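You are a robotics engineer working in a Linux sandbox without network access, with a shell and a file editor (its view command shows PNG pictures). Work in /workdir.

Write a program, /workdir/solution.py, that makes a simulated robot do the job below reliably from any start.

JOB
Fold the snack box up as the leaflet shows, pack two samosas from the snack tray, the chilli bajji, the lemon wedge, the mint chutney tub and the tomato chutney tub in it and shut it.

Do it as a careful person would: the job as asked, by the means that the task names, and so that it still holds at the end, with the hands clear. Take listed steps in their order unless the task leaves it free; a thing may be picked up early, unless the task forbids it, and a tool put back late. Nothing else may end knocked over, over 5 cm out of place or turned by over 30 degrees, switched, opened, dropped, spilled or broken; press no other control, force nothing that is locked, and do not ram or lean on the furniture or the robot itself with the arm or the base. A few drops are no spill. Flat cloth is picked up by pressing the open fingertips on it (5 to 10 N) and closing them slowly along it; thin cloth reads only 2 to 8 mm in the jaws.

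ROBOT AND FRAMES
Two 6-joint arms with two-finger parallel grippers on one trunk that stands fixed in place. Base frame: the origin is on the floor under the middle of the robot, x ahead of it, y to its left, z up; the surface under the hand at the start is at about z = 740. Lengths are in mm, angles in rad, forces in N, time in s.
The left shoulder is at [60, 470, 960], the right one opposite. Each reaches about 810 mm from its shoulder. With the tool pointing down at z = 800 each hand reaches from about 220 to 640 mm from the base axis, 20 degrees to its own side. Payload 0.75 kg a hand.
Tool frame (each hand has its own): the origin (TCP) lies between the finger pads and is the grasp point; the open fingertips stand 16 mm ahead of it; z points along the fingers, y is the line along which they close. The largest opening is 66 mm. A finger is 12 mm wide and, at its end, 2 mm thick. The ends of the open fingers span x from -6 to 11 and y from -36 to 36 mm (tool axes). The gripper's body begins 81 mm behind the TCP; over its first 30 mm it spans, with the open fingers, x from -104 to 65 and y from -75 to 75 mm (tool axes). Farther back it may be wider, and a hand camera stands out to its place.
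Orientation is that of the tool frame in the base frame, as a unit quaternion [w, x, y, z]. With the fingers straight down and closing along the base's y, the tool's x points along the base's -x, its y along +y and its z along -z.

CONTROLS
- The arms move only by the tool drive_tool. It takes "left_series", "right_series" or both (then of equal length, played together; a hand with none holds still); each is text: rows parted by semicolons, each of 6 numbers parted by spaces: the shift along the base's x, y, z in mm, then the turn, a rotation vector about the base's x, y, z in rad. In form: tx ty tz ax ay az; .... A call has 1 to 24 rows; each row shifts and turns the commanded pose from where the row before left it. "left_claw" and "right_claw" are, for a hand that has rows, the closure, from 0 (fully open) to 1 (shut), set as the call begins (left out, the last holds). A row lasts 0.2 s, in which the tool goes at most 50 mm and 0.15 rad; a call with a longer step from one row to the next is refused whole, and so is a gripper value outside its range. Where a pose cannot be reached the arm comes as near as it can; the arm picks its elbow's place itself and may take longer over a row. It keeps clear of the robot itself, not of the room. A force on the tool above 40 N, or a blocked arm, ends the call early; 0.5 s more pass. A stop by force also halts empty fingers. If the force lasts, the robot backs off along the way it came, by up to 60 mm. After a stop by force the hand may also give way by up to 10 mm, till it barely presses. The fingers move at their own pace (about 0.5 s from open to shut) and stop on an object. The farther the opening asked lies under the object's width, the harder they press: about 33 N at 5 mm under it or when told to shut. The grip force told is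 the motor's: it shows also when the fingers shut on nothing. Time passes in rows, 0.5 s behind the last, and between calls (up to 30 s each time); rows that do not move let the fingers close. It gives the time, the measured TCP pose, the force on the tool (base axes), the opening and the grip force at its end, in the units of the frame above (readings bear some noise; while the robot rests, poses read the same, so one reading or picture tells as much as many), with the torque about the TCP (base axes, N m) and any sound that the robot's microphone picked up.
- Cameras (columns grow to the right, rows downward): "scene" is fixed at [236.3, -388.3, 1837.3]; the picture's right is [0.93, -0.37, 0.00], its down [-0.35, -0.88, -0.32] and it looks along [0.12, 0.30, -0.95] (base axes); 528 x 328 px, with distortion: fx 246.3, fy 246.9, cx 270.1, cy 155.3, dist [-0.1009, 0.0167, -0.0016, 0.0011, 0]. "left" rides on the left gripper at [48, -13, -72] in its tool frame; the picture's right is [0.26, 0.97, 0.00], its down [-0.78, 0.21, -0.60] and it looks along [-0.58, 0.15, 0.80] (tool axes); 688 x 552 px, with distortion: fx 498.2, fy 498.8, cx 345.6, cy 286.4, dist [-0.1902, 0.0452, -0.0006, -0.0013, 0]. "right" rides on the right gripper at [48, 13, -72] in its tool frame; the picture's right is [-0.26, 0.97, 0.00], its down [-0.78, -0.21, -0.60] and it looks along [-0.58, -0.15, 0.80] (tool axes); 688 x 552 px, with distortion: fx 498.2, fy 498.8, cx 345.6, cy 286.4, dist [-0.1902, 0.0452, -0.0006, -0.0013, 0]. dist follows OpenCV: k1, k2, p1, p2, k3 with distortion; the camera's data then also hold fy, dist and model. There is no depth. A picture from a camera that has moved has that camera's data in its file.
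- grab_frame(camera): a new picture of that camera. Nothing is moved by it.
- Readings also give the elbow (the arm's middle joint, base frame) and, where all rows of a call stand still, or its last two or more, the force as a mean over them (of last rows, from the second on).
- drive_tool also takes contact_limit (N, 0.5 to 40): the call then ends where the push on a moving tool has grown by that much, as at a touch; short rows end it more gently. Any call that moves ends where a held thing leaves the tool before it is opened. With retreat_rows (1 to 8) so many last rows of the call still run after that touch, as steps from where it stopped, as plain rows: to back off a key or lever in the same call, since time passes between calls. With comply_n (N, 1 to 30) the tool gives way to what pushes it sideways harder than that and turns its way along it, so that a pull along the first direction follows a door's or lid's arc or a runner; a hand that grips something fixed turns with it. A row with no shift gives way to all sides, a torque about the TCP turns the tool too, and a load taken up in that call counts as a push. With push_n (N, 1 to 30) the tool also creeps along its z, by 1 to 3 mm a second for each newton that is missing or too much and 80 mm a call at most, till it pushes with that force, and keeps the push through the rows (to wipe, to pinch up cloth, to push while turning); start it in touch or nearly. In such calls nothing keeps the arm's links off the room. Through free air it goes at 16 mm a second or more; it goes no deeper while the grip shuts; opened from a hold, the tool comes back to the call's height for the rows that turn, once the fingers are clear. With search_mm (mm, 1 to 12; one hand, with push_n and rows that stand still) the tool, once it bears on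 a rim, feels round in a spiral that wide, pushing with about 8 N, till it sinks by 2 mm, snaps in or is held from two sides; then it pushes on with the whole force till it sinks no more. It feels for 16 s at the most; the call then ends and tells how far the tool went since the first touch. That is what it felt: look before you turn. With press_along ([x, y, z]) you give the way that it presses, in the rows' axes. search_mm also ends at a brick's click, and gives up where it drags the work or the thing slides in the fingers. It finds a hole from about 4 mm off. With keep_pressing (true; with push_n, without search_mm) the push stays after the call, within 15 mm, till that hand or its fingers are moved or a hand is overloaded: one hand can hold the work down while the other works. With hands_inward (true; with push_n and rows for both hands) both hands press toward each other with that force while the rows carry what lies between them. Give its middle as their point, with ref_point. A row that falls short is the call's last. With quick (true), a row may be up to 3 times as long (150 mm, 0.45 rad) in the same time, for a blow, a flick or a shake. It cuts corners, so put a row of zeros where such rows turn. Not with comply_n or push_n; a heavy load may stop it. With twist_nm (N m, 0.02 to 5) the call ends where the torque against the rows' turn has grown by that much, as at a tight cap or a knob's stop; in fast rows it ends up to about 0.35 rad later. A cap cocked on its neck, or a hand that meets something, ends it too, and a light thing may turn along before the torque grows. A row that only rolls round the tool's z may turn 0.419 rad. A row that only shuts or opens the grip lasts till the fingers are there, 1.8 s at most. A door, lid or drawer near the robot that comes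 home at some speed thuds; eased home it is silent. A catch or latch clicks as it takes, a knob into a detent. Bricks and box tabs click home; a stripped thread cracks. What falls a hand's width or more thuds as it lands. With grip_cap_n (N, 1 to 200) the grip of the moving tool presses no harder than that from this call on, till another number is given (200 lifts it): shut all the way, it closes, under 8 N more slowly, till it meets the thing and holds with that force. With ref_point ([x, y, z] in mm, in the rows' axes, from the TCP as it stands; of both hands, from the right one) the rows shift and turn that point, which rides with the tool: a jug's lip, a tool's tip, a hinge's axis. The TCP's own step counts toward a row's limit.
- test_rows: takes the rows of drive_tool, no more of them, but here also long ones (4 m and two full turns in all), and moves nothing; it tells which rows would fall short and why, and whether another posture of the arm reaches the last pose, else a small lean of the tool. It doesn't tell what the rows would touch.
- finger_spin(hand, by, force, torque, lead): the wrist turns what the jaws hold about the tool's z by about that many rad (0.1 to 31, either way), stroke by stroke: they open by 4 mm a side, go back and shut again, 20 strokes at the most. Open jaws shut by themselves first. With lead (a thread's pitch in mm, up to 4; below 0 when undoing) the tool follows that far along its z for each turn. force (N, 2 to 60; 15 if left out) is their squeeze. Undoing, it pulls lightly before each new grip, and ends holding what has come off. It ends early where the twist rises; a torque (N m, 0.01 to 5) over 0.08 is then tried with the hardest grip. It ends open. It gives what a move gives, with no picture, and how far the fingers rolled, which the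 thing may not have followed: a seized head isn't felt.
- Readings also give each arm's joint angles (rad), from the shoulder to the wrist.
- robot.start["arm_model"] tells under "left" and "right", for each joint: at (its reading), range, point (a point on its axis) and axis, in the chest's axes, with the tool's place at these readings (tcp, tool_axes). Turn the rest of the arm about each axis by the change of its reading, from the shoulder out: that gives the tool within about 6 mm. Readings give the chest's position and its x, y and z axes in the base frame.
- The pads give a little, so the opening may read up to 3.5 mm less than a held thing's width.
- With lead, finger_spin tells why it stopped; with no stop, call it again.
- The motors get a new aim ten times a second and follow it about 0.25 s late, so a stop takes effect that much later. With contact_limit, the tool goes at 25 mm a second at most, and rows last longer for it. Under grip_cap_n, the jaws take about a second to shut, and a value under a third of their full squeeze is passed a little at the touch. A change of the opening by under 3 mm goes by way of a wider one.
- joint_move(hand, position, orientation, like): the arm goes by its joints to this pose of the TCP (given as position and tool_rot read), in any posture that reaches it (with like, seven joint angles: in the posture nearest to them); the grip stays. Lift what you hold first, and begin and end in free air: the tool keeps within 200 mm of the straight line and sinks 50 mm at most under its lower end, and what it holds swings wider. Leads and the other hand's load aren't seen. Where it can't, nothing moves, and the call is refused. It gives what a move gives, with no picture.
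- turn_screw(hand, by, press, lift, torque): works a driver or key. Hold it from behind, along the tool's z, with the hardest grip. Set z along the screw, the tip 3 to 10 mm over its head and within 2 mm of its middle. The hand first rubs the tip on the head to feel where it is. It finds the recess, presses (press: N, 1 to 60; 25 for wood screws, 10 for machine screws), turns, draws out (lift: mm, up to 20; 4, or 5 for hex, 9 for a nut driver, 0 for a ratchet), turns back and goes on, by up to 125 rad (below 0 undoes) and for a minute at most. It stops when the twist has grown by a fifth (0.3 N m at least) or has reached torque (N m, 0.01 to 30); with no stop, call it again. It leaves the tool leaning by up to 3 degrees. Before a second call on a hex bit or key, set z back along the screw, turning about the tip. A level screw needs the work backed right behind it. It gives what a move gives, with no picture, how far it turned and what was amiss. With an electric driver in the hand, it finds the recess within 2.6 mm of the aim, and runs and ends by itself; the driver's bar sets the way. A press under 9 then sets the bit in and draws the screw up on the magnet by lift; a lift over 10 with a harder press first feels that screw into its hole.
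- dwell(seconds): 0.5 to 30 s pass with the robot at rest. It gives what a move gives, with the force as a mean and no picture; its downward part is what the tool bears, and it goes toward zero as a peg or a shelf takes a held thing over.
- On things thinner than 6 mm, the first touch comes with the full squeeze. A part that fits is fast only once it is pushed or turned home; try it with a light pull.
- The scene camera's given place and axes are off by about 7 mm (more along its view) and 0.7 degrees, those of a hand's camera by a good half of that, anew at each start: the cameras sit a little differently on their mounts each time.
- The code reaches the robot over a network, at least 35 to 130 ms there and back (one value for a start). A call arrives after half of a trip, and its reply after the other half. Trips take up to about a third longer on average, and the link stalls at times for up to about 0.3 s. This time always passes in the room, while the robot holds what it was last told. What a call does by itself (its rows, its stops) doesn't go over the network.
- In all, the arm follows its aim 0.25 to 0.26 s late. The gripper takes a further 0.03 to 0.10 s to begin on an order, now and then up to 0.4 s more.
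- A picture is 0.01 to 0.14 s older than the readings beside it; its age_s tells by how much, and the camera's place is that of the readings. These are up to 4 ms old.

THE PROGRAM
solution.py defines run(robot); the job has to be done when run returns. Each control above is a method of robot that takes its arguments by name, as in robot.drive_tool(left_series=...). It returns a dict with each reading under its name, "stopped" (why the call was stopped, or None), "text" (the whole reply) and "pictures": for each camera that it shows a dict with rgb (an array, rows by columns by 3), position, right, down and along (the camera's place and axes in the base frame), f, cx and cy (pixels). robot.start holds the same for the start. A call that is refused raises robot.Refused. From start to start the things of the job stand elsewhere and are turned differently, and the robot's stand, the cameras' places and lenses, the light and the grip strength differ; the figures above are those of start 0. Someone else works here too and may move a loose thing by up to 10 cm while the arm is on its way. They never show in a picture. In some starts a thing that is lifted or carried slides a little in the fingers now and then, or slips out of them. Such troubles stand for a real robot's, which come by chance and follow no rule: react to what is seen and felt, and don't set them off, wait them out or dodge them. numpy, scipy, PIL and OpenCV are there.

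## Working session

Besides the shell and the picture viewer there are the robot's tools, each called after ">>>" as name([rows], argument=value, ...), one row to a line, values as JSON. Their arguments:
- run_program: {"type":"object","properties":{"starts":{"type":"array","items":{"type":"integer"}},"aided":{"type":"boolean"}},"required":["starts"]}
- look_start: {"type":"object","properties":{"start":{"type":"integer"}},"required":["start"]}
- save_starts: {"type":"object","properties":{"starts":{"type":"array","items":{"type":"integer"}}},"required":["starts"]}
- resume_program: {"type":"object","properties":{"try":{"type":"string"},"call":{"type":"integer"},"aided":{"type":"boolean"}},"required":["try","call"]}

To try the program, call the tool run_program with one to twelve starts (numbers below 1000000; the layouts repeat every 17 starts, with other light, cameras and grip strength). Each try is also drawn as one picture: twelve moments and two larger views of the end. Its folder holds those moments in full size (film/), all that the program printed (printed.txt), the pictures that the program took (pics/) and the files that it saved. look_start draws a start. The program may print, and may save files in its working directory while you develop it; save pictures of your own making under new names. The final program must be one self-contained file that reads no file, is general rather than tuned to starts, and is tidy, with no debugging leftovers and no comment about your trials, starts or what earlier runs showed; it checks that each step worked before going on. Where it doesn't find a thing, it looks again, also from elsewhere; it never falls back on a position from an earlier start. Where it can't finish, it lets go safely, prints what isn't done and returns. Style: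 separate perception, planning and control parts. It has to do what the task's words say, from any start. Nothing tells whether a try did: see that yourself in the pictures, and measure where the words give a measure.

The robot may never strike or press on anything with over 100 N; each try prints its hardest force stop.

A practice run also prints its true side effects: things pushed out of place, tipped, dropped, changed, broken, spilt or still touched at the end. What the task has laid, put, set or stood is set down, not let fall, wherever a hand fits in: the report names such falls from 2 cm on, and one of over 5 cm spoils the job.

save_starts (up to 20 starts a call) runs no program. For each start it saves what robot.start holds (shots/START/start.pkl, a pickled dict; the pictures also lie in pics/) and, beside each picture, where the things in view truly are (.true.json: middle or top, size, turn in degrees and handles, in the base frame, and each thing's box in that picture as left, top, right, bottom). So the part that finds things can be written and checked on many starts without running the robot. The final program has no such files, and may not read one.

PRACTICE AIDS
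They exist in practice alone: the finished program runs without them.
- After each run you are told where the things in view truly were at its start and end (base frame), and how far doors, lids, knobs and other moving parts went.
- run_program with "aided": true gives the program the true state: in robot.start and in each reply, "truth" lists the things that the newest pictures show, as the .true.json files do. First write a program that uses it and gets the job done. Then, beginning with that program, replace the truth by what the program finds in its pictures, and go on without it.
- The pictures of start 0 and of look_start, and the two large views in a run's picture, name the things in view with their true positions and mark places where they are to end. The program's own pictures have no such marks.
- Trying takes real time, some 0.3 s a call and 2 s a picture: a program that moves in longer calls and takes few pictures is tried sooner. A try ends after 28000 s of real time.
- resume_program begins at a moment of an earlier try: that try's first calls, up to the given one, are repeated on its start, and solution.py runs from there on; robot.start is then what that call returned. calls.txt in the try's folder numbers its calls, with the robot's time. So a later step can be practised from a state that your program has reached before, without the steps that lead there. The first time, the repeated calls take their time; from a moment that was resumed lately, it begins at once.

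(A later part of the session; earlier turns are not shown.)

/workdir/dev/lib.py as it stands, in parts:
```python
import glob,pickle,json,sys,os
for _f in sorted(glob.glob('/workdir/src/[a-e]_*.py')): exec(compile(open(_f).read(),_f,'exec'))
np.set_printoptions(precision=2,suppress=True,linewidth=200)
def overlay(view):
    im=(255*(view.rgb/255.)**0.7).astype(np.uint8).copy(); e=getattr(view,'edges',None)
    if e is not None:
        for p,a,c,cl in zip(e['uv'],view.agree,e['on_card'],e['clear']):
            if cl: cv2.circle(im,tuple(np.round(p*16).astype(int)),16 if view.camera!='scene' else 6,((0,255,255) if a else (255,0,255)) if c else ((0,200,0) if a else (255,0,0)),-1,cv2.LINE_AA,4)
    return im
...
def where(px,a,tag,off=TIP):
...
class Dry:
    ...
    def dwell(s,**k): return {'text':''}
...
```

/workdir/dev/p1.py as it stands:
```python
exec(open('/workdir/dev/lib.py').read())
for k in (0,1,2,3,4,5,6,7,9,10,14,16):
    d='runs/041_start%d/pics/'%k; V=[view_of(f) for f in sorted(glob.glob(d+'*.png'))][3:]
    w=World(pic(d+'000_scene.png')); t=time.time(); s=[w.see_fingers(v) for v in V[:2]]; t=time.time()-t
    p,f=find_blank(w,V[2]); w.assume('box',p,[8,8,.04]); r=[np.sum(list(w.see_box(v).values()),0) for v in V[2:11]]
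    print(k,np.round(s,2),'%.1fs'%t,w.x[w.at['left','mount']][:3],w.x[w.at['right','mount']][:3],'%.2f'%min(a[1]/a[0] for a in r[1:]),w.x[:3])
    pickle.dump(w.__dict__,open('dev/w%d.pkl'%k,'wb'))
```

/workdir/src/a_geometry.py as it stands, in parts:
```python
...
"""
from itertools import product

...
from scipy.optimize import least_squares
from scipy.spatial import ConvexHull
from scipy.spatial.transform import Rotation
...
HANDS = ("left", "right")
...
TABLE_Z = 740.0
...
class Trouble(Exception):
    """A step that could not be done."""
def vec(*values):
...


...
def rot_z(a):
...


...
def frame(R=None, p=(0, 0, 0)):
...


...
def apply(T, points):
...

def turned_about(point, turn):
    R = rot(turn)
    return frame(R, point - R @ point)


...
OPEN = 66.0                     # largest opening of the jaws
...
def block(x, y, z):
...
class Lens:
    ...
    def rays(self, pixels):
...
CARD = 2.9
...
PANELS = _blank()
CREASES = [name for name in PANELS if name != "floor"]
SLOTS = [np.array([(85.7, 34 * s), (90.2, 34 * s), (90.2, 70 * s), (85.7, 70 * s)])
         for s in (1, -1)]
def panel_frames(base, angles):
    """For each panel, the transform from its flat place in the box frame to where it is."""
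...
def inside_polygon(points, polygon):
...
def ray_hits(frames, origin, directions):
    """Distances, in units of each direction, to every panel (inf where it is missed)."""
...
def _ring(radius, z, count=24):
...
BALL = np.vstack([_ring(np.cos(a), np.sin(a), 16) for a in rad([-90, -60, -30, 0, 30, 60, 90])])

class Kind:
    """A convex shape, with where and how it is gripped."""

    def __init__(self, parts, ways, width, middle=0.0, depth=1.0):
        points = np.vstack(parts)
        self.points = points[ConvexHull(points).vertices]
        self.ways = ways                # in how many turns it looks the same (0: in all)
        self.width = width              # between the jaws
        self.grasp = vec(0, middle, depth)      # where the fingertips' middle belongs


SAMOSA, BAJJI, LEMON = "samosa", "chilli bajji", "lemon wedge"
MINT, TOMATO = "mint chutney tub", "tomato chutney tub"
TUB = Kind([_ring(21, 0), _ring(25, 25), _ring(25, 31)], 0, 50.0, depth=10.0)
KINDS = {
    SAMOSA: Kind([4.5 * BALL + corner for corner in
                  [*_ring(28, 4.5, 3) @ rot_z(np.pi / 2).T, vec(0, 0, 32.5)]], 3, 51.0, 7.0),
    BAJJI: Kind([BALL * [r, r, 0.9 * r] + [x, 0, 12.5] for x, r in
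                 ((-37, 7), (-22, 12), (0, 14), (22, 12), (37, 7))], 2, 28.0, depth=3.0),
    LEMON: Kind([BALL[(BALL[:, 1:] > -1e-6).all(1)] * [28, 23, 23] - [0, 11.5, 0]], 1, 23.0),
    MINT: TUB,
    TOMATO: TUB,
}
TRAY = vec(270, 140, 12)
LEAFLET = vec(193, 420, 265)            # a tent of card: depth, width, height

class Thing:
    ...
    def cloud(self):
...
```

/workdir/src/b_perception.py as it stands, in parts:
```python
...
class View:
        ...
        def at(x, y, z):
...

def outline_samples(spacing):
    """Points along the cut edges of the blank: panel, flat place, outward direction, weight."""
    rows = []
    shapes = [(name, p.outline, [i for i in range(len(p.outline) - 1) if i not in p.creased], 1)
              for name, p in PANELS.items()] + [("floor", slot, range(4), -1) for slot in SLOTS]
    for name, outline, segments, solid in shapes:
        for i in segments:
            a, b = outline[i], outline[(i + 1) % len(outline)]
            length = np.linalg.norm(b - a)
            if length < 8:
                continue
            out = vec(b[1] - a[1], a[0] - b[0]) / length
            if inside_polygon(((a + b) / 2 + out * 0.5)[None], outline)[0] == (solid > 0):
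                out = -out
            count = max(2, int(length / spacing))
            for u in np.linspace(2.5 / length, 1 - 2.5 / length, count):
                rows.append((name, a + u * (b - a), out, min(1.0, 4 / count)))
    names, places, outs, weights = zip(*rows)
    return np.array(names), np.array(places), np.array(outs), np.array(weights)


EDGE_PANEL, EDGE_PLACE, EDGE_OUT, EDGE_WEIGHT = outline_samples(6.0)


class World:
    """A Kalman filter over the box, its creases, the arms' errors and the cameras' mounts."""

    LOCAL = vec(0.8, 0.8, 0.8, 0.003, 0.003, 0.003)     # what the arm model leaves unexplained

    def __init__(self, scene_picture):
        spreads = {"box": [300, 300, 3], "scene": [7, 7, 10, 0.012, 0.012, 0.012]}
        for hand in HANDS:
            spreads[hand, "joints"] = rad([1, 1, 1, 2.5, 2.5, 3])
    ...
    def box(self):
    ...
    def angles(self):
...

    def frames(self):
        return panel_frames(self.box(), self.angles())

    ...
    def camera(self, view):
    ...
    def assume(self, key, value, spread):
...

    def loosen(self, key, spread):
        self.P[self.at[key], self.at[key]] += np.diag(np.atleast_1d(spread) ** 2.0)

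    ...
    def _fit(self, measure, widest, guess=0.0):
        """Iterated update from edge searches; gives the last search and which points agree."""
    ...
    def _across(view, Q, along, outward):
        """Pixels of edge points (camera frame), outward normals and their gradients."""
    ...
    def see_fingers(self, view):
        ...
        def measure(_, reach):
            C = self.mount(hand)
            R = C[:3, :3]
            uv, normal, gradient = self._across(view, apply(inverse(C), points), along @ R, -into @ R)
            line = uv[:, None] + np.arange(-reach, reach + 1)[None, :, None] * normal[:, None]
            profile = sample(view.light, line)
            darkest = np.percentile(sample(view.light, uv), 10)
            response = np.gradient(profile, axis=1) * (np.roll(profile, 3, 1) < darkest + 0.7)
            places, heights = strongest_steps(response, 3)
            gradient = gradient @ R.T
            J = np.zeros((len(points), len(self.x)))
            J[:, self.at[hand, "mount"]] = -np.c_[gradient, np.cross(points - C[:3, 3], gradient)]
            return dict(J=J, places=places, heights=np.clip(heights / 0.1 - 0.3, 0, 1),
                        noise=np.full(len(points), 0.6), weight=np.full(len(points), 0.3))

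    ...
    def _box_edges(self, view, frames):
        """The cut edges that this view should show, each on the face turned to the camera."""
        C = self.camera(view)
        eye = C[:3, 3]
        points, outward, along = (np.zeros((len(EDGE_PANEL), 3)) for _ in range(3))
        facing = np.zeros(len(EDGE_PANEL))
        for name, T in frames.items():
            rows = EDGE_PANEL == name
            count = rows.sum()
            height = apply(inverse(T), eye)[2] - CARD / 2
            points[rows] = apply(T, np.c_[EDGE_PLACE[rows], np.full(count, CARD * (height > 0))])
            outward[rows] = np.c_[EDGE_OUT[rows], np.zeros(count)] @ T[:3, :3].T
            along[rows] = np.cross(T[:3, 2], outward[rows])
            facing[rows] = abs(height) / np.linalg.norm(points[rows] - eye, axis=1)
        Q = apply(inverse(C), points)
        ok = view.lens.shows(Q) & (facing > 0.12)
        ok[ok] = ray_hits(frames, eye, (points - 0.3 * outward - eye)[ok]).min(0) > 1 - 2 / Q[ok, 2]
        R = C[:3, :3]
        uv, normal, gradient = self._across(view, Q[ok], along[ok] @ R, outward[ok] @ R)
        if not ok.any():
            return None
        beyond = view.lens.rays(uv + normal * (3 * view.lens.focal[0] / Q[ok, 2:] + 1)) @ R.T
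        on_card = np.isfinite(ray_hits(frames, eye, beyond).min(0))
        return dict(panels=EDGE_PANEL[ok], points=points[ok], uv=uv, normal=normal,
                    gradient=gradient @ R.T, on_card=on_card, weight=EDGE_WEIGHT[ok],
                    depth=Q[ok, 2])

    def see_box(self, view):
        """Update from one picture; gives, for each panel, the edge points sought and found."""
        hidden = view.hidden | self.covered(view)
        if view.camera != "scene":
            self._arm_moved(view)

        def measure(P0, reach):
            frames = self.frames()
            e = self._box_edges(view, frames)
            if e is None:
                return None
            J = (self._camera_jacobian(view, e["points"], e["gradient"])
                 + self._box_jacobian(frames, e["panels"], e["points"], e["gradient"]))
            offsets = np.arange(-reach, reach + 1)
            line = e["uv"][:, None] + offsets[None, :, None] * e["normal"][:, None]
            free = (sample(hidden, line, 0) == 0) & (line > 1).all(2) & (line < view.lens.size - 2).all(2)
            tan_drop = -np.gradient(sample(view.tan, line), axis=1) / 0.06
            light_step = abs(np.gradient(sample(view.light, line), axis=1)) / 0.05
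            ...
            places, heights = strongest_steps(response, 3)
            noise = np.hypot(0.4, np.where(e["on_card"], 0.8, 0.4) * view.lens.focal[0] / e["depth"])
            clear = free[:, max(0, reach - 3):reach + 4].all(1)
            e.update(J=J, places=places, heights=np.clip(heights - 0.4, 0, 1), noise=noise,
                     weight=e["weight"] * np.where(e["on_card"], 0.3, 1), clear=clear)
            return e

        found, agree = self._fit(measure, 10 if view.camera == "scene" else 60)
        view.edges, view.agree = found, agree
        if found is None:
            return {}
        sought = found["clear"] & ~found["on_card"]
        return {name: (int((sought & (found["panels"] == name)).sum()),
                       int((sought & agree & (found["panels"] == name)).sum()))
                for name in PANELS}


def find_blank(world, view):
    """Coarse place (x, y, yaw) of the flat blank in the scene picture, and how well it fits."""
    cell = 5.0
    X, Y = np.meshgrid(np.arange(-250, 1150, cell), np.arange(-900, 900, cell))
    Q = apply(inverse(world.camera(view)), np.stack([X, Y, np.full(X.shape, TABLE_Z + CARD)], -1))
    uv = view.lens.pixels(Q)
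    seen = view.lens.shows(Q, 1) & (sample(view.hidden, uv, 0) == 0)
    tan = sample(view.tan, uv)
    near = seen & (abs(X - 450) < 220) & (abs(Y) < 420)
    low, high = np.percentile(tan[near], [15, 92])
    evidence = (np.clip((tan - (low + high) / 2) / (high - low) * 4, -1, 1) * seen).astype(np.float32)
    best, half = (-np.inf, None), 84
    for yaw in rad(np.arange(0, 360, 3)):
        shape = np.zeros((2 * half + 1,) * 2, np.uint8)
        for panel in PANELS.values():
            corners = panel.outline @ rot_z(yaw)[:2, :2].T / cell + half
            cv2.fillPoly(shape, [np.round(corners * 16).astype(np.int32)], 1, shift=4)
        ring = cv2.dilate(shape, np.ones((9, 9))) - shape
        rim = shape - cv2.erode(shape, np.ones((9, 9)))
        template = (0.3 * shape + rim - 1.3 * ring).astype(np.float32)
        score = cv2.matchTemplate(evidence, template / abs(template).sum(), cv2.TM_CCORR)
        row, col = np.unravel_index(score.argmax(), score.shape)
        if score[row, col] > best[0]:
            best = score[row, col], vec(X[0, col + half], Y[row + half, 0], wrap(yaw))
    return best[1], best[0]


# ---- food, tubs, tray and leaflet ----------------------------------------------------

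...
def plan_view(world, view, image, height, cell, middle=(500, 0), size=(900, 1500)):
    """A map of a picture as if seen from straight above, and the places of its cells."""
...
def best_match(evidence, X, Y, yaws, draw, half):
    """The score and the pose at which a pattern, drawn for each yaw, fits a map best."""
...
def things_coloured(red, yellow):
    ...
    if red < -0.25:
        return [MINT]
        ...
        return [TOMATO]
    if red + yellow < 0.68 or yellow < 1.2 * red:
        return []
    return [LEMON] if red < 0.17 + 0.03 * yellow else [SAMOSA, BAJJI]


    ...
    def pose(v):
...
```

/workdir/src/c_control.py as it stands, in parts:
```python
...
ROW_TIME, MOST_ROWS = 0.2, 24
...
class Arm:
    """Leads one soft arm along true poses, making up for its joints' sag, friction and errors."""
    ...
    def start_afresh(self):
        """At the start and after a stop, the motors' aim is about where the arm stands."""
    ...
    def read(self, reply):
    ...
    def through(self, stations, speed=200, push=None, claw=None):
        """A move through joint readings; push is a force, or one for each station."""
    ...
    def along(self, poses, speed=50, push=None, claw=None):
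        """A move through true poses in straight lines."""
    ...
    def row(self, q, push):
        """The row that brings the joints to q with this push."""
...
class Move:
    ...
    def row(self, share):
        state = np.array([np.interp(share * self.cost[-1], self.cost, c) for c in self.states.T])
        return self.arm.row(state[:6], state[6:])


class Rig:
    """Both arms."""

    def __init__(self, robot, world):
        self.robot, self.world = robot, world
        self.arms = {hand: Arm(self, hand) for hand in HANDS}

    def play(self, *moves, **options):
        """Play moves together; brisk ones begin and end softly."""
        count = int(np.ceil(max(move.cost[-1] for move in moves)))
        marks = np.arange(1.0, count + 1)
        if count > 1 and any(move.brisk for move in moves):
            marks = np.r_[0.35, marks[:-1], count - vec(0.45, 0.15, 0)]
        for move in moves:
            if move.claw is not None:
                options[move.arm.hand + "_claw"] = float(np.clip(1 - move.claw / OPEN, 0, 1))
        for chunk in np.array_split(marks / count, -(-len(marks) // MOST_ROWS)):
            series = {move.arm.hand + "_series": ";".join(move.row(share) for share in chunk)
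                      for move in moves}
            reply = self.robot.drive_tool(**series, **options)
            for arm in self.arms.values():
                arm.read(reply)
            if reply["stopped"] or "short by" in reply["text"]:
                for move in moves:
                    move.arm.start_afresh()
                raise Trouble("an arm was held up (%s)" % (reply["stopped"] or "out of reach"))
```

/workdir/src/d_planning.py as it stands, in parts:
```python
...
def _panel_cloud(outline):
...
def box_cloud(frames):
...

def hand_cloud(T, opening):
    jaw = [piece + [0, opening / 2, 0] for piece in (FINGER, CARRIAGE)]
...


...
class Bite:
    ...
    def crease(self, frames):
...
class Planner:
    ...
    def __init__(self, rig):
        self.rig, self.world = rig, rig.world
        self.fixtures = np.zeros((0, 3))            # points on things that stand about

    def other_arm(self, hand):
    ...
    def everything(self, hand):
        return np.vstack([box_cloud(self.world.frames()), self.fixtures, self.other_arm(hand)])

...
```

```bash
cd /workdir; for r in 018 019 020 022; do echo "# $r"; cut -c1-190 runs/${r}_start8/dbg.txt | sed -E 's/turn \[[^]]*\]//; s/box \[([0-9.]*), ([0-9.]*), ([0-9.]*)\]/\1 \2 \3/; s/  +/ /g' | head -${n:-17}; done; diff runs/019_start8/solution.py runs/020_start8/solution.py | cut -c1-250 | head -20
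```

```text
# 018
[20] [33.4 53.18 72.29 44.52 31.35 94.85]
[23] hold l tip [ 26. -112.5 6.5] err [ 1. -0.5 0.6] F [-4.7 -4.2 22.5] w 0.0
[26] s0 422.0 31.0 742.0 177.0 tilt 0 | 
[27] down r tip [ -0.2 148.5 0.9] err [-0.2 0.5 0.4] F [-10.4 4.8 3.6] w 66.0
[28] in r tip [ -0.3 143.7 1.2] err [-0.3 -0.3 1.2] F [-4.8 7.2 5.5] w 66.0
[28] checkpoint in
[29] lift5 r tip [ -0.4 142.4 22. ] err [-0.4 -1.6 -0. ] F [-0.6 6. -5.5] w 66.0
[30] s1 422.0 31.0 750.0 177.0 tilt 5 | Rside=1.0 Lside=4.8 front=0.5 back=1.5
[31] lift10 r tip [ -0.6 139.9 42.4] err [-0.6 -1.4 -0.5] F [ 0.1 6.6 -4.3] w 66.0
[32] s2 423.0 31.0 758.0 177.0 tilt 10 | Rside=2.2 Lside=9.6 front=1.2 back=3.0
[33] lift20 r tip [ -0.4 129.5 81.1] err [-0.4 -0.9 -2.5] F [-9.9 11.1 0.4] w 66.0
[34] s3 427.0 31.0 772.0 177.0 tilt 19 | Rside=3.9 Lside=18.6 front=2.2 back=5.4
[35] lift30 r tip [-10.4 90.1 117.8] err [-10.4 -22.4 -3.9] F [-13.4 9.2 0.1] w 66.0
[36] s4 421.0 31.0 744.0 177.0 tilt 1 | Lside=1.4 front=0.2 Rside=0.7 Lbackear=0.2
[39] u0 421.0 31.0 744.0 177.0 tilt 1 | Lside=1.4 Rside=0.7 front=0.2 Rfrontear=-0.2 Lbackear=0.2
[40] u1 421.0 31.0 744.0 177.0 tilt 1 | Lside=1.4 Rside=0.7 front=0.2 Rfrontear=-0.2 Lbackear=0.2
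[42] u2 420.0 33.0 741.0 177.0 tilt 0 | Rside=0.7 Lside=3.4 front=0.2 Lbackear=0.2
# 019
[30] lift15 r tip [ -0.9 135. 62.5] err [-0.9 -1.7 -1. ] F [-10.9 15.8 3. ] ex [-2.7 -7. 1.6] w 66.0
[31] s1 425.0 31.0 765.0 177.0 tilt 14 | Rside=3.9 Lside=14.0 front=1.7 back=4.1
[32] lift25 r tip [ -0.8 121.3 100.2] err [-0.8 -1. -2.9] F [-10.7 16.6 2.7] ex [-2. -7. 1.8] w 66.0
[33] s2 430.0 31.0 780.0 177.0 tilt 23 | Rside=4.8 Lside=23.4 front=2.7
[34] lift33 r tip [ 0. 104.9 129.9] err [ 0. -1.1 -2.6] F [-11.9 17.3 2. ] ex [-3.1 -6.1 1.4] w 66.0
[35] s3 436.0 31.0 792.0 177.0 tilt 31 | Rside=5.4 Lside=31.4 front=3.3
# 020
[30] lift20 r tip [ -0.3 128.2 85.1] err [-0.3 -2.2 1.5] ex [-1.4 -7.7 -2. ] w 66.0 sq 0.1
[31] s1 428.0 32.0 774.0 177.0 tilt 20 | Rside=4.5 Lside=19.5 front=2.3
[32] lift37 r tip [-19.6 57.1 142.5] err [-19.6 -39.2 -3.8] ex [-0.3 0.9 -0.5] w 66.0 sq 0.0
[33] s2 422.0 32.0 745.0 177.0 tilt 2 | Lside=2.4 front=0.4 Lbackear=0.2 Rside=0.4 back=0.4
[35] t0 422.0 32.0 745.0 177.0 tilt 2 | Lside=2.4 Rside=0.4 front=0.4 Rfrontear=-0.4 Lbackear=0.2
[37] t1 422.0 32.0 745.0 177.0 tilt 2 | Lside=2.4 Rside=0.4 front=0.4 Rfrontear=-0.4 Lbackear=0.2
[37] checkpoint up
[37] 16.080436556433924 [ 1.46 0.99 1.48 -1.55 0.97 0.91] [ 1.17 0.67 1.26 -0.07 0.94 -0.35] [[ 0.18 -0.46 0.87]
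 [-0.98 0.02 0.22]
 [-0.12 -0.89 -0.44]]
[38] ! right hand out of reach, approached as far as the arm can: row 11 (row 11: the arm would meet the robot's body; short by 9.0 mm and 0.052 rad)
# 022
[39] out r tip [-45. 152.1 3.2] err [-0. 0.7 0.4] ex [ 0.4 -0.4 -0.3] w 66.0 sq 0.1
[40] a0 422.0 32.0 745.0 177.0 tilt 2 | Rside=0.4 Lside=2.4 Rbackear=-0.3 front=0.4 back=0.4 Lbackear=0.2
[41] under r tip [-46.5 140.8 0.6] err [-1.5 -0.6 -0.9] ex [ 0. -1.7 1.4] w 66.0 sq 0.0
[42] a1 421.0 32.0 745.0 177.0 tilt 2 | Lside=2.1 Rside=0.4 Rbackear=-0.3 front=0.4 back=0.3 Lbackear=0.2
[43] top r tip [-46.1 76.9 125.3] err [-1.1 -1.9 2. ] ex [ 0.6 -1.9 0.6] w 66.0 sq 0.2
[44] a2 440.0 31.0 798.0 177.0 tilt 36 | Lside=35.7 Rside=3.4 Rbackear=-0.3 Lfrontear=0.2 front=3.3 back=11.0 Lbackear=0.2
[46] a3 430.0 31.0 782.0 177.0 tilt 25 | Lside=24.7 Rside=3.0 Rbackear=-0.3 Lfrontear=0.2 front=3.3 back=6.3 Lbackear=0.2
[48] fork r tip [-45.9 88.4 84. ] err [-0.9 -1.3 0.7] ex [-1.9 1. 0.6] w 12.4 sq 0.0
[49] a4 430.0 31.0 782.0 177.0 tilt 25 | Rside=3.1 Lside=25.0 Rbackear=-0.3 Lfrontear=0.2 front=3.3 back=6.4 Lbackear=0.2
[53] a5 433.0 29.0 784.0 178.0 tilt 22 | Rside=4.3 Rbackear=-0.3 back=1.9 Rfrontear=-0.4 front=1.0 lid=1.2
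[53] checkpoint fork
[54] 60 r tip [-46.8 104.4 8.5] err [-1.8 -1.2 0.5] ex [ 1.7 -0.1 -5.9] w 13.3 sq 6.3
[55] b0 423.0 30.0 741.0 177.0 tilt 0 | Rside=58.4 Rbackear=-0.3 Rfrontear=-0.4 front=0.8 Lside=15.3
[56] at80 r tip [-46.4 100.8 11.5] err [-1.4 -2.1 0.8] ex [-0. 0.9 -2.9] w 13.0 sq 5.6
[57] b1 423.0 30.0 741.0 177.0 tilt 0 | Rside=78.5 Rbackear=-0.3 Rfrontear=-0.4 front=0.8 Lside=15.3
[60] c1 426.0 30.0 742.0 177.0 tilt 0 | Rside=40.8 Rbackear=-0.3 Rfrontear=-0.4 front=0.7 Lside=15.2
[61] ! stopped in row 1 (right hand): the held thing left the tool; the commanded pose is now the measured one
1a2,9
> def fork(C,W,s,lead,lean,flip):
>     "C: crease frame (x axis, y out, z normal; origin mid-thickness). returns pose, opening"
>     z=-vec(0,np.cos(lead),np.sin(lead)); n=vec(0,-np.sin(lead),np.cos(lead))
>     w=max((W-s)*(np.sin(lead)-0.098*np.cos(lead))+CARD*np.cos(lead),CARD)
>     R=rot(n*lean)@tool_axes(z,n*flip)
>     return C@at(vec(0,s,CARD/2)-n*w/2,R),w
> def crease(F,name,along):
>     p=PANELS[name]; return F[name]@frame(np.array([p.axis,p.out,EZ]).T,p.pivot+p.axis*along)
3c11
<     px,w,A=load('018_start8/in',robot); L,R=A['left'],A['right']; B=w.box()
---
>     px,w,rig=load('018_start8/in',robot); L,R=rig.arms['left'],rig.arms['right']; B=w.box()
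5d12
<     up=lambda T,d:frame(T[:3,:3],T[:3,3]+[0,0,d])
7c14
<     arc=lambda a:P(-96.6+r*np.cos(a),1+r*np.sin(a),a*.8); F=lambda a:Fb(0,-N*np.cos(a)-1*np.sin(a),-N*np.sin(a)+1*np.cos(a))
---
>     arc=lambda a:P(-96.6+r*np.cos(a),1+r*np.sin(a),0); F=lambda a:Fb(0,-N*np.cos(a)-2*np.sin(a),-N*np.sin(a)+2*np.cos(a))
9,14c16,23
```

```bash
cd /workdir; tail -n +2 runs/019_start8/solution.py | cut -c1-260; tail -n +7 runs/019_start8/dbg.txt | cut -c1-130; grep -h -E "end|p[0-9]|q[0-9]" runs/024_start8/dbg.txt | sed -E 's/turn \[[^]]*\]//; s/box.*\|//' | cut -c1-110 | head -8
```

```text
def run(robot):
    px,w,A=load('018_start8/in',robot); L,R=A['left'],A['right']; B=w.box()
    off=vec(3.5,33,16); Fb=lambda *f:B[:3,:3]@vec(*f); N=9; r=241.5
    up=lambda T,d:frame(T[:3,:3],T[:3,3]+[0,0,d])
    def P(y,z,a=0,x=0): return B@at([x,y,z],rot(EX*a)@tool_axes([.2,-.12,-1],[0,1,0]),off)
    arc=lambda a:P(-96.6+r*np.cos(a),1+r*np.sin(a),a*.8); F=lambda a:Fb(0,-N*np.cos(a)-1*np.sin(a),-N*np.sin(a)+1*np.cos(a))
    R.follow([P(144,0)],20,push=Fb(0,-N,-2)); a0=0
    for k,top in enumerate([15,25,33,42]):
        ph=rad(np.linspace(a0,top,4)); a0=top; R.follow([arc(a) for a in ph],30,push=[F(a) for a in ph]); where(px,R,'lift%d'%top,off); snap(px,L,'s%d'%(k+1))
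        if R.lag()@Fb(0,1,0)>15: break
    ph=rad(np.linspace(a0,a0-15,4)); R.follow([arc(a) for a in ph],30,push=[F(a) for a in ph]); a=ph[-1]; snap(px,L,'t0')
    R.follow([arc(a)],30); R.follow([P(-96.6+(r+25)*np.cos(a),(r+25)*np.sin(a),a*.8)],30); snap(px,L,'t1'); dump('up',px,w,A)
    R.follow([P(170,100,0)],60); snap(px,R,'t2'); px.dwell(seconds=10); snap(px,L,'t3')
[60] end r tip [-46.6  48.8  34.7] err [-1.6  2.  -1.2]  ex [-0.3 -3.3 -1. ] w 66.0 sq 0.5
[61] p0  front=0.7 Rside=114.4 Rbackear=-0.3 Lfrontear=0.9 Lside=15.1
[63] q0  Rside=57.9 front=0.7 Rbackear=-0.3 Lfrontear=0.9 Lside=15.1
[64] end r tip [-46.5  35.6  29.1] err [-1.5  0.8  3.4]  ex [ 4.3 -4.4 -8.7] w 66.0 sq 0.0
[65] p1  front=0.5 Rside=137.7 Rbackear=-5.6 Lfrontear=0.9 Lside=15.1
[67] q1  Rside=71.3 front=0.5 Rbackear=-1.1 Lfrontear=0.9 Lside=15.1
[68] end r tip [-46.5  34.6  29.7] err [-1.5 -0.1  3.9]  ex [ 2.7 -3.5 -8. ] w 66.0 sq 0.0
[69] p2  front=0.5 Rside=137.7 Rbackear=-5.4 Lfrontear=0.9 Lside=15.1
```

```bash
cd /workdir; cp -r src src_v1; python3 - <<'E'
s=open('/workdir/src/b_perception.py').read()
s=s.replace('''    if red + yellow < 0.68 or yellow < 1.2 * red:
''','''    if red + yellow < 0.52 or red > 0.42:
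''')
# crease silhouettes
i=s.index("def outline_samples("); j=s.index("class World:")
s=s[:i]+'''def outline_samples(spacing):
    """Points round every panel: panel, flat place, outward direction, weight, and if on a crease."""
    rows = []
    shapes = [(name, p.outline, {*p.creased, len(p.outline) - 1}, True) for name, p in PANELS.items()]
    for name, outline, creased, solid in shapes + [("floor", slot, (), False) for slot in SLOTS]:
        for i, (a, b) in enumerate(zip(outline, np.roll(outline, -1, 0))):
            length = np.linalg.norm(b - a)
            if length < 8:
                continue
            out = vec(b[1] - a[1], a[0] - b[0]) / length
            if inside_polygon(((a + b) / 2 + out * 0.5)[None], outline)[0] == solid:
                out = -out
            count = max(2, int(length / spacing / (1 + (i in creased))))
            for u in np.linspace(2.5 / length, 1 - 2.5 / length, count):
                rows.append((name, a + u * (b - a), out, min(1.0, 4 / count), i in creased))
    return [np.array(column) for column in zip(*rows)]


EDGE_PANEL, EDGE_PLACE, EDGE_OUT, EDGE_WEIGHT, EDGE_CREASED = outline_samples(6.0)


'''+s[j:]
s=s.replace('''        """The cut edges that this view should show, each on the face turned to the camera."""''','''        """The edges that this view should show, each on the face turned to the camera."""''')
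i=s.index("        R = C[:3, :3]\n        uv, normal, gradient = self._across(view, Q[ok]"); j=s.index("    def see_box(")
s=s[:i]+'''        if not ok.any():
            return None
        R = C[:3, :3]
        uv, normal, gradient = self._across(view, Q[ok], along[ok] @ R, outward[ok] @ R)
        per_mm = view.lens.focal[0] / Q[ok, 2]
        beyond = view.lens.rays(uv + normal * np.where(EDGE_CREASED[ok], 1.2 * per_mm, 3 * per_mm + 1)[:, None])
        on_card = np.isfinite(ray_hits(frames, eye, beyond @ R.T).min(0))
        further = view.lens.rays(uv + normal * 6 * per_mm[:, None])
        keep = ~EDGE_CREASED[ok] | ~(on_card | np.isfinite(ray_hits(frames, eye, further @ R.T).min(0)))
        edges = dict(panels=EDGE_PANEL[ok], points=points[ok], uv=uv, normal=normal,
                     gradient=gradient @ R.T, on_card=on_card, weight=EDGE_WEIGHT[ok],
                     noise=np.hypot(0.4, np.where(on_card | EDGE_CREASED[ok], 0.8, 0.4) * per_mm))
        return {key: value[keep] for key, value in edges.items()} if keep.any() else None

'''+s[j:]
s=s.replace('''        """Update from one picture; gives, for each panel, the edge points sought and found."""''','''        """Update from one picture, unless its edges disagree with the model; gives a Sighting."""''')
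i=s.index("            noise = np.hypot(0.4, np.where(e[\"on_card\"]"); j=s.index("# ---- food, tubs")
s=s[:i]+'''            e.update(J=J, places=places, heights=np.clip(heights - 0.4, 0, 1),
                     weight=e["weight"] * np.where(e["on_card"], 0.3, 1),
                     clear=free[:, max(0, reach - 3):reach + 4].all(1))
            return e

        x0, P0, tried = self.x.copy(), self.P.copy(), []
        loose = np.zeros(len(x0), bool)
        for key in ["box"] + CREASES:
            loose[self.at[key]] = True
        doubt = np.sqrt(np.diag(P0)) * loose
        doubt[self.at["box"]] += [2, 2, 0.008]
        draws = np.random.default_rng(0).normal(size=(4, len(x0)))
        for widen, guess in [(0, 0.0), (2.5, 0.0)] + [(2.5, 1.5 * doubt * draw) for draw in draws]:
            self.x, self.P = x0.copy(), P0 + np.diag((widen * doubt) ** 2)
            sighting = Sighting(*self._fit(measure, 10 if view.camera == "scene" else 60, guess))
            tried.append((sighting.share() - 0.08 * (widen > 0), self.x, self.P, sighting))
            if sighting.share() > 0.75 or sighting.sought() < 12:
                break
        _, self.x, self.P, sighting = max(tried, key=lambda one: one[0])
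        if sighting.share() < 0.55:
            self.x, self.P = x0, P0
        return sighting


class Sighting:
    """Which of the box's edge points a picture should show, and which it does."""

    def __init__(self, edges, agree):
        self.edges, self.agree = edges, agree

    def _count(self, panel, only_found):
        if self.edges is None:
            return 0
        rows = self.edges["clear"] & (~self.edges["on_card"] if panel is None
                                      else self.edges["panels"] == panel)
        return int((rows & (self.agree | (not only_found))).sum())

    def sought(self, panel=None):
        return self._count(panel, False)

    def share(self, panel=None):
        return self._count(panel, True) / (self.sought(panel) + 1)


def find_box(world, view, yaws):
    """How well the box, folded as it is, fits the scene picture, and its coarse pose."""
    cell, half = 5.0, 84
    tan, seen, X, Y = plan_view(world, view, view.tan, TABLE_Z + CARD, cell, (450, 0), (1400, 1800))
    low, high = np.percentile(tan[seen & (abs(X - 450) < 220) & (abs(Y) < 420)], [15, 94])
    evidence = np.clip((tan - (low + high) / 2) / (high - low) * 4, -1, 1) * seen
    eye = world.camera(view)[:3, 3] - world.box()[:3, 3]

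    def draw(yaw):
        shape = np.zeros((2 * half + 1,) * 2, np.uint8)
        for name, T in panel_frames(frame(rot_z(yaw)), world.angles()).items():
            corners = apply(T, np.c_[PANELS[name].outline, np.zeros(len(PANELS[name].outline))])
            corners = (eye + (corners - eye) * eye[2] / (eye[2] - corners[:, 2:]))[:, :2] / cell + half
            cv2.fillPoly(shape, [np.round(corners * 16).astype(np.int32)], 1, shift=4)
        ring = cv2.dilate(shape, np.ones((9, 9))) - shape
        return 1.3 * shape - cv2.erode(shape, np.ones((9, 9))) - 1.3 * ring

    return best_match(evidence.astype(np.float32), X, Y, yaws, draw, half)


'''+s[j:]
s=s.replace('''    def loosen(self, key, spread):''','''    def put_box(self, T, spread):
        self.assume("box", [*T[:2, 3], yaw_of(T)], spread)

    @contextmanager
    def supposing(self, box=None, **angles):
        """For a while, take the box or some of its creases to be elsewhere."""
        state = self.x.copy()
        if box is not None:
            self.x[self.at["box"]] = [*box[:2, 3], yaw_of(box)]
        for name, angle in angles.items():
            self.x[self.at[name]] = angle
        try:
            yield
        finally:
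            self.x = state

    def loosen(self, key, spread):''')
s=s.replace('''    def frames(self):
        return panel_frames(self.box(), self.angles())''','''    def frames(self, **angles):
        """The panels' frames; some creases may be given other angles."""
        return panel_frames(self.box(), {**self.angles(), **angles})''')
open('/workdir/src/b_perception.py','w').write(s)

a=open('/workdir/src/a_geometry.py').read()
a=a.replace("from itertools import product","from contextlib import contextmanager\nfrom itertools import product")
a=a.replace("from scipy.spatial import ConvexHull","from scipy.spatial import ConvexHull, cKDTree")
a=a.replace("def turned_about(",'''def yaw_of(T):
    return np.arctan2(T[1, 0], T[0, 0])


def on_table(x, y, yaw):
    return frame(rot_z(yaw), (x, y, TABLE_Z))


def turned_about(''')
i=a.index("class Kind:"); j=a.index("TRAY = ")
a=a[:i]+'''class Kind:
    """A convex shape, with where and how it is gripped."""

    def __init__(self, parts, ways, width, grip, low):
        points = np.vstack(parts)
        self.points = points[ConvexHull(points).vertices]
        self.ways = ways                # in how many turns it looks the same (0: in all)
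        self.width = width              # between the jaws
        self.grip = vec(0, *grip)       # the point midway between the jaws' contacts
        self.low = low                  # how far above its foot the fingers end


SAMOSA, BAJJI, LEMON = "samosa", "chilli bajji", "lemon wedge"
MINT, TOMATO = "mint chutney tub", "tomato chutney tub"
TUB = Kind([_ring(21, 0), _ring(25, 25), _ring(25, 31)], 0, 50.0, (0, 22), 8.0)
KINDS = {
    SAMOSA: Kind([4.5 * BALL + corner for corner in
                  [*_ring(28, 4.5, 3) @ rot_z(np.pi / 2).T, vec(0, 0, 32.5)]], 3, 51.0, (7, 4.5), 0.0),
    BAJJI: Kind([BALL * [r, r, 0.9 * r] + [x, 0, 12.5] for x, r in
                 ((-37, 7), (-22, 12), (0, 14), (22, 12), (37, 7))], 2, 28.0, (0, 12), 2.5),
    LEMON: Kind([BALL[(BALL[:, 1:] > -1e-6).all(1)] * [28, 23, 23] - [0, 11.5, 0]], 1, 23.0, (0, 5), 0.0),
    MINT: TUB,
    TOMATO: TUB,
}
'''+a[j:]
open('/workdir/src/a_geometry.py','w').write(a)

c=open('/workdir/src/c_control.py').read()
c=c.replace('''        return self.arm.row(state[:6], state[6:])
''','''        return self.arm.row(state[:6], state[6:])

    def rest(self):
        """What is left of the move from where the arm stands."""
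        left = self.states[abs(self.states[:, :6] - self.arm.q).max(1).argmin():]
        return self.arm.through(left[:, :6], 45, left[:, 6:], self.claw)
''')
i=c.index("class Rig:")
c=c[:i]+'''class Rig:
    """Both arms."""

    def __init__(self, robot, world):
        self.robot, self.world = robot, world
        self.arms = {hand: Arm(self, hand) for hand in HANDS}
        self.clicks = 0                 # how many have been heard

    def note(self, reply):
        for arm in self.arms.values():
            arm.read(reply)
        self.clicks += sum(line.count("click") for line in reply["text"].split("\\n") if "heard" in line)

    def wait(self, seconds):
        self.note(self.robot.dwell(seconds=seconds))

    def play(self, *moves, carrying=False, **options):
        """Play moves together; brisk ones begin and end softly.

        Card that slides out of the jaws ends nothing, unless the hand is carrying it.
        """
        count = int(np.ceil(max(move.cost[-1] for move in moves)))
        marks = np.arange(1.0, count + 1)
        if count > 1 and any(move.brisk for move in moves):
            marks = np.r_[0.35, marks[:-1], count - vec(0.45, 0.15, 0)]
        for move in moves:
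            if move.claw is not None:
                options[move.arm.hand + "_claw"] = float(np.clip(1 - move.claw / OPEN, 0, 1))
        for chunk in np.array_split(marks / count, -(-len(marks) // MOST_ROWS)):
            series = {move.arm.hand + "_series": ";".join(move.row(share) for share in chunk)
                      for move in moves}
            reply = self.robot.drive_tool(**series, **options)
            self.note(reply)
            if reply["stopped"] or "short by" in reply["text"]:
                for move in moves:
                    move.arm.start_afresh()
                if "left the tool" in reply["text"] and not carrying:
                    return self.play(*(move.rest() for move in moves), carrying=True, **options)
                raise Trouble("an arm was held up (%s)" % (reply["stopped"] or "out of reach"))
'''
open('/workdir/src/c_control.py','w').write(c)

d=open('/workdir/src/d_planning.py').read()
d=d.replace('''        self.fixtures = np.zeros((0, 3))            # points on things that stand about
''','''        self.furniture = np.zeros((0, 3))           # points on the tray and the leaflet
        self.things = []                            # the food and the tubs

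    def fixtures(self, but=None):
        return np.vstack([self.furniture] + [t.cloud() for t in self.things if t is not but])
''')
d=d.replace("box_cloud(self.world.frames()), self.fixtures, self","box_cloud(self.world.frames()), self.fixtures(), self")
d=d.replace('''def hand_cloud(T, opening):''','''def tray_cloud(T):
    rim = _panel_cloud(block((-0.5, 0.5), (-0.5, 0.5), [0])[[0, 1, 3, 2], :2] * TRAY[:2])[:, :2]
    rim = rim[(abs(rim) > TRAY[:2] / 2 - 1).any(1)]
    return apply(T, np.c_[rim, np.full(len(rim), TRAY[2])])


def leaflet_cloud(T):
    x, y = np.meshgrid(np.linspace(0, LEAFLET[0], 15), np.linspace(-0.5, 0.5, 15) * LEAFLET[1])
    z = LEAFLET[2] * (1 - abs(2 * x / LEAFLET[0] - 1))
    return apply(T, np.stack([x, y, z], -1).reshape(-1, 3))


def hands_cloud(poses, opening):
    return np.vstack([hand_cloud(T, opening) for T in poses])


def hand_cloud(T, opening):''')
open('/workdir/src/d_planning.py','w').write(d)

l=open('/workdir/dev/lib.py').read()
l=l.replace("e=getattr(view,'edges',None)","sg=getattr(view,'seen',None); e=sg and sg.edges").replace("view.agree,","sg.agree,").replace("[a-e]_*.py","[a-z]_*.py")
open('/workdir/dev/lib.py','w').write(l)
E
sed -i "s/p,f=find_blank(w,V\[2\]); w.assume('box',p,\[8,8,.04\]); r=.*/f,p=find_box(w,V[2],rad(np.arange(0,360,3))); w.put_box(p,[8,8,.04]); t=time.time(); r=[w.see_box(v) for v in V[2:11]]; t=time.time()-t/; s/'%.2f'%min(a\[1\]\/a\[0\] for a in r\[1:\])/'%.2f %.2f'%(f,min(a.share() for a in r))/" dev/p1.py; python3 dev/p1.py | head -4
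```

```text
0 [0.88 1.  ] 0.5s [-0.21 -2.08  5.19] [-1.12  1.26  0.46] 0.79 0.88 [458.69  11.25   1.17]
1 [0.92 1.  ] 0.5s [ 4.01  0.   -7.37] [ 2.37  0.74 -2.62] 0.85 0.94 [464.61  73.79   1.6 ]
2 [0.97 0.95] 0.5s [ 0.54  1.18 -3.97] [-9.2  -7.8   6.92] 0.57 0.83 [415.77 -31.01   1.39]
3 [0.75 1.  ] 0.5s [ 4.35 -0.8  -2.04] [ 7.97 -2.22 -7.19] 0.90 0.86 [ 431.43 -187.92   -1.06]
```

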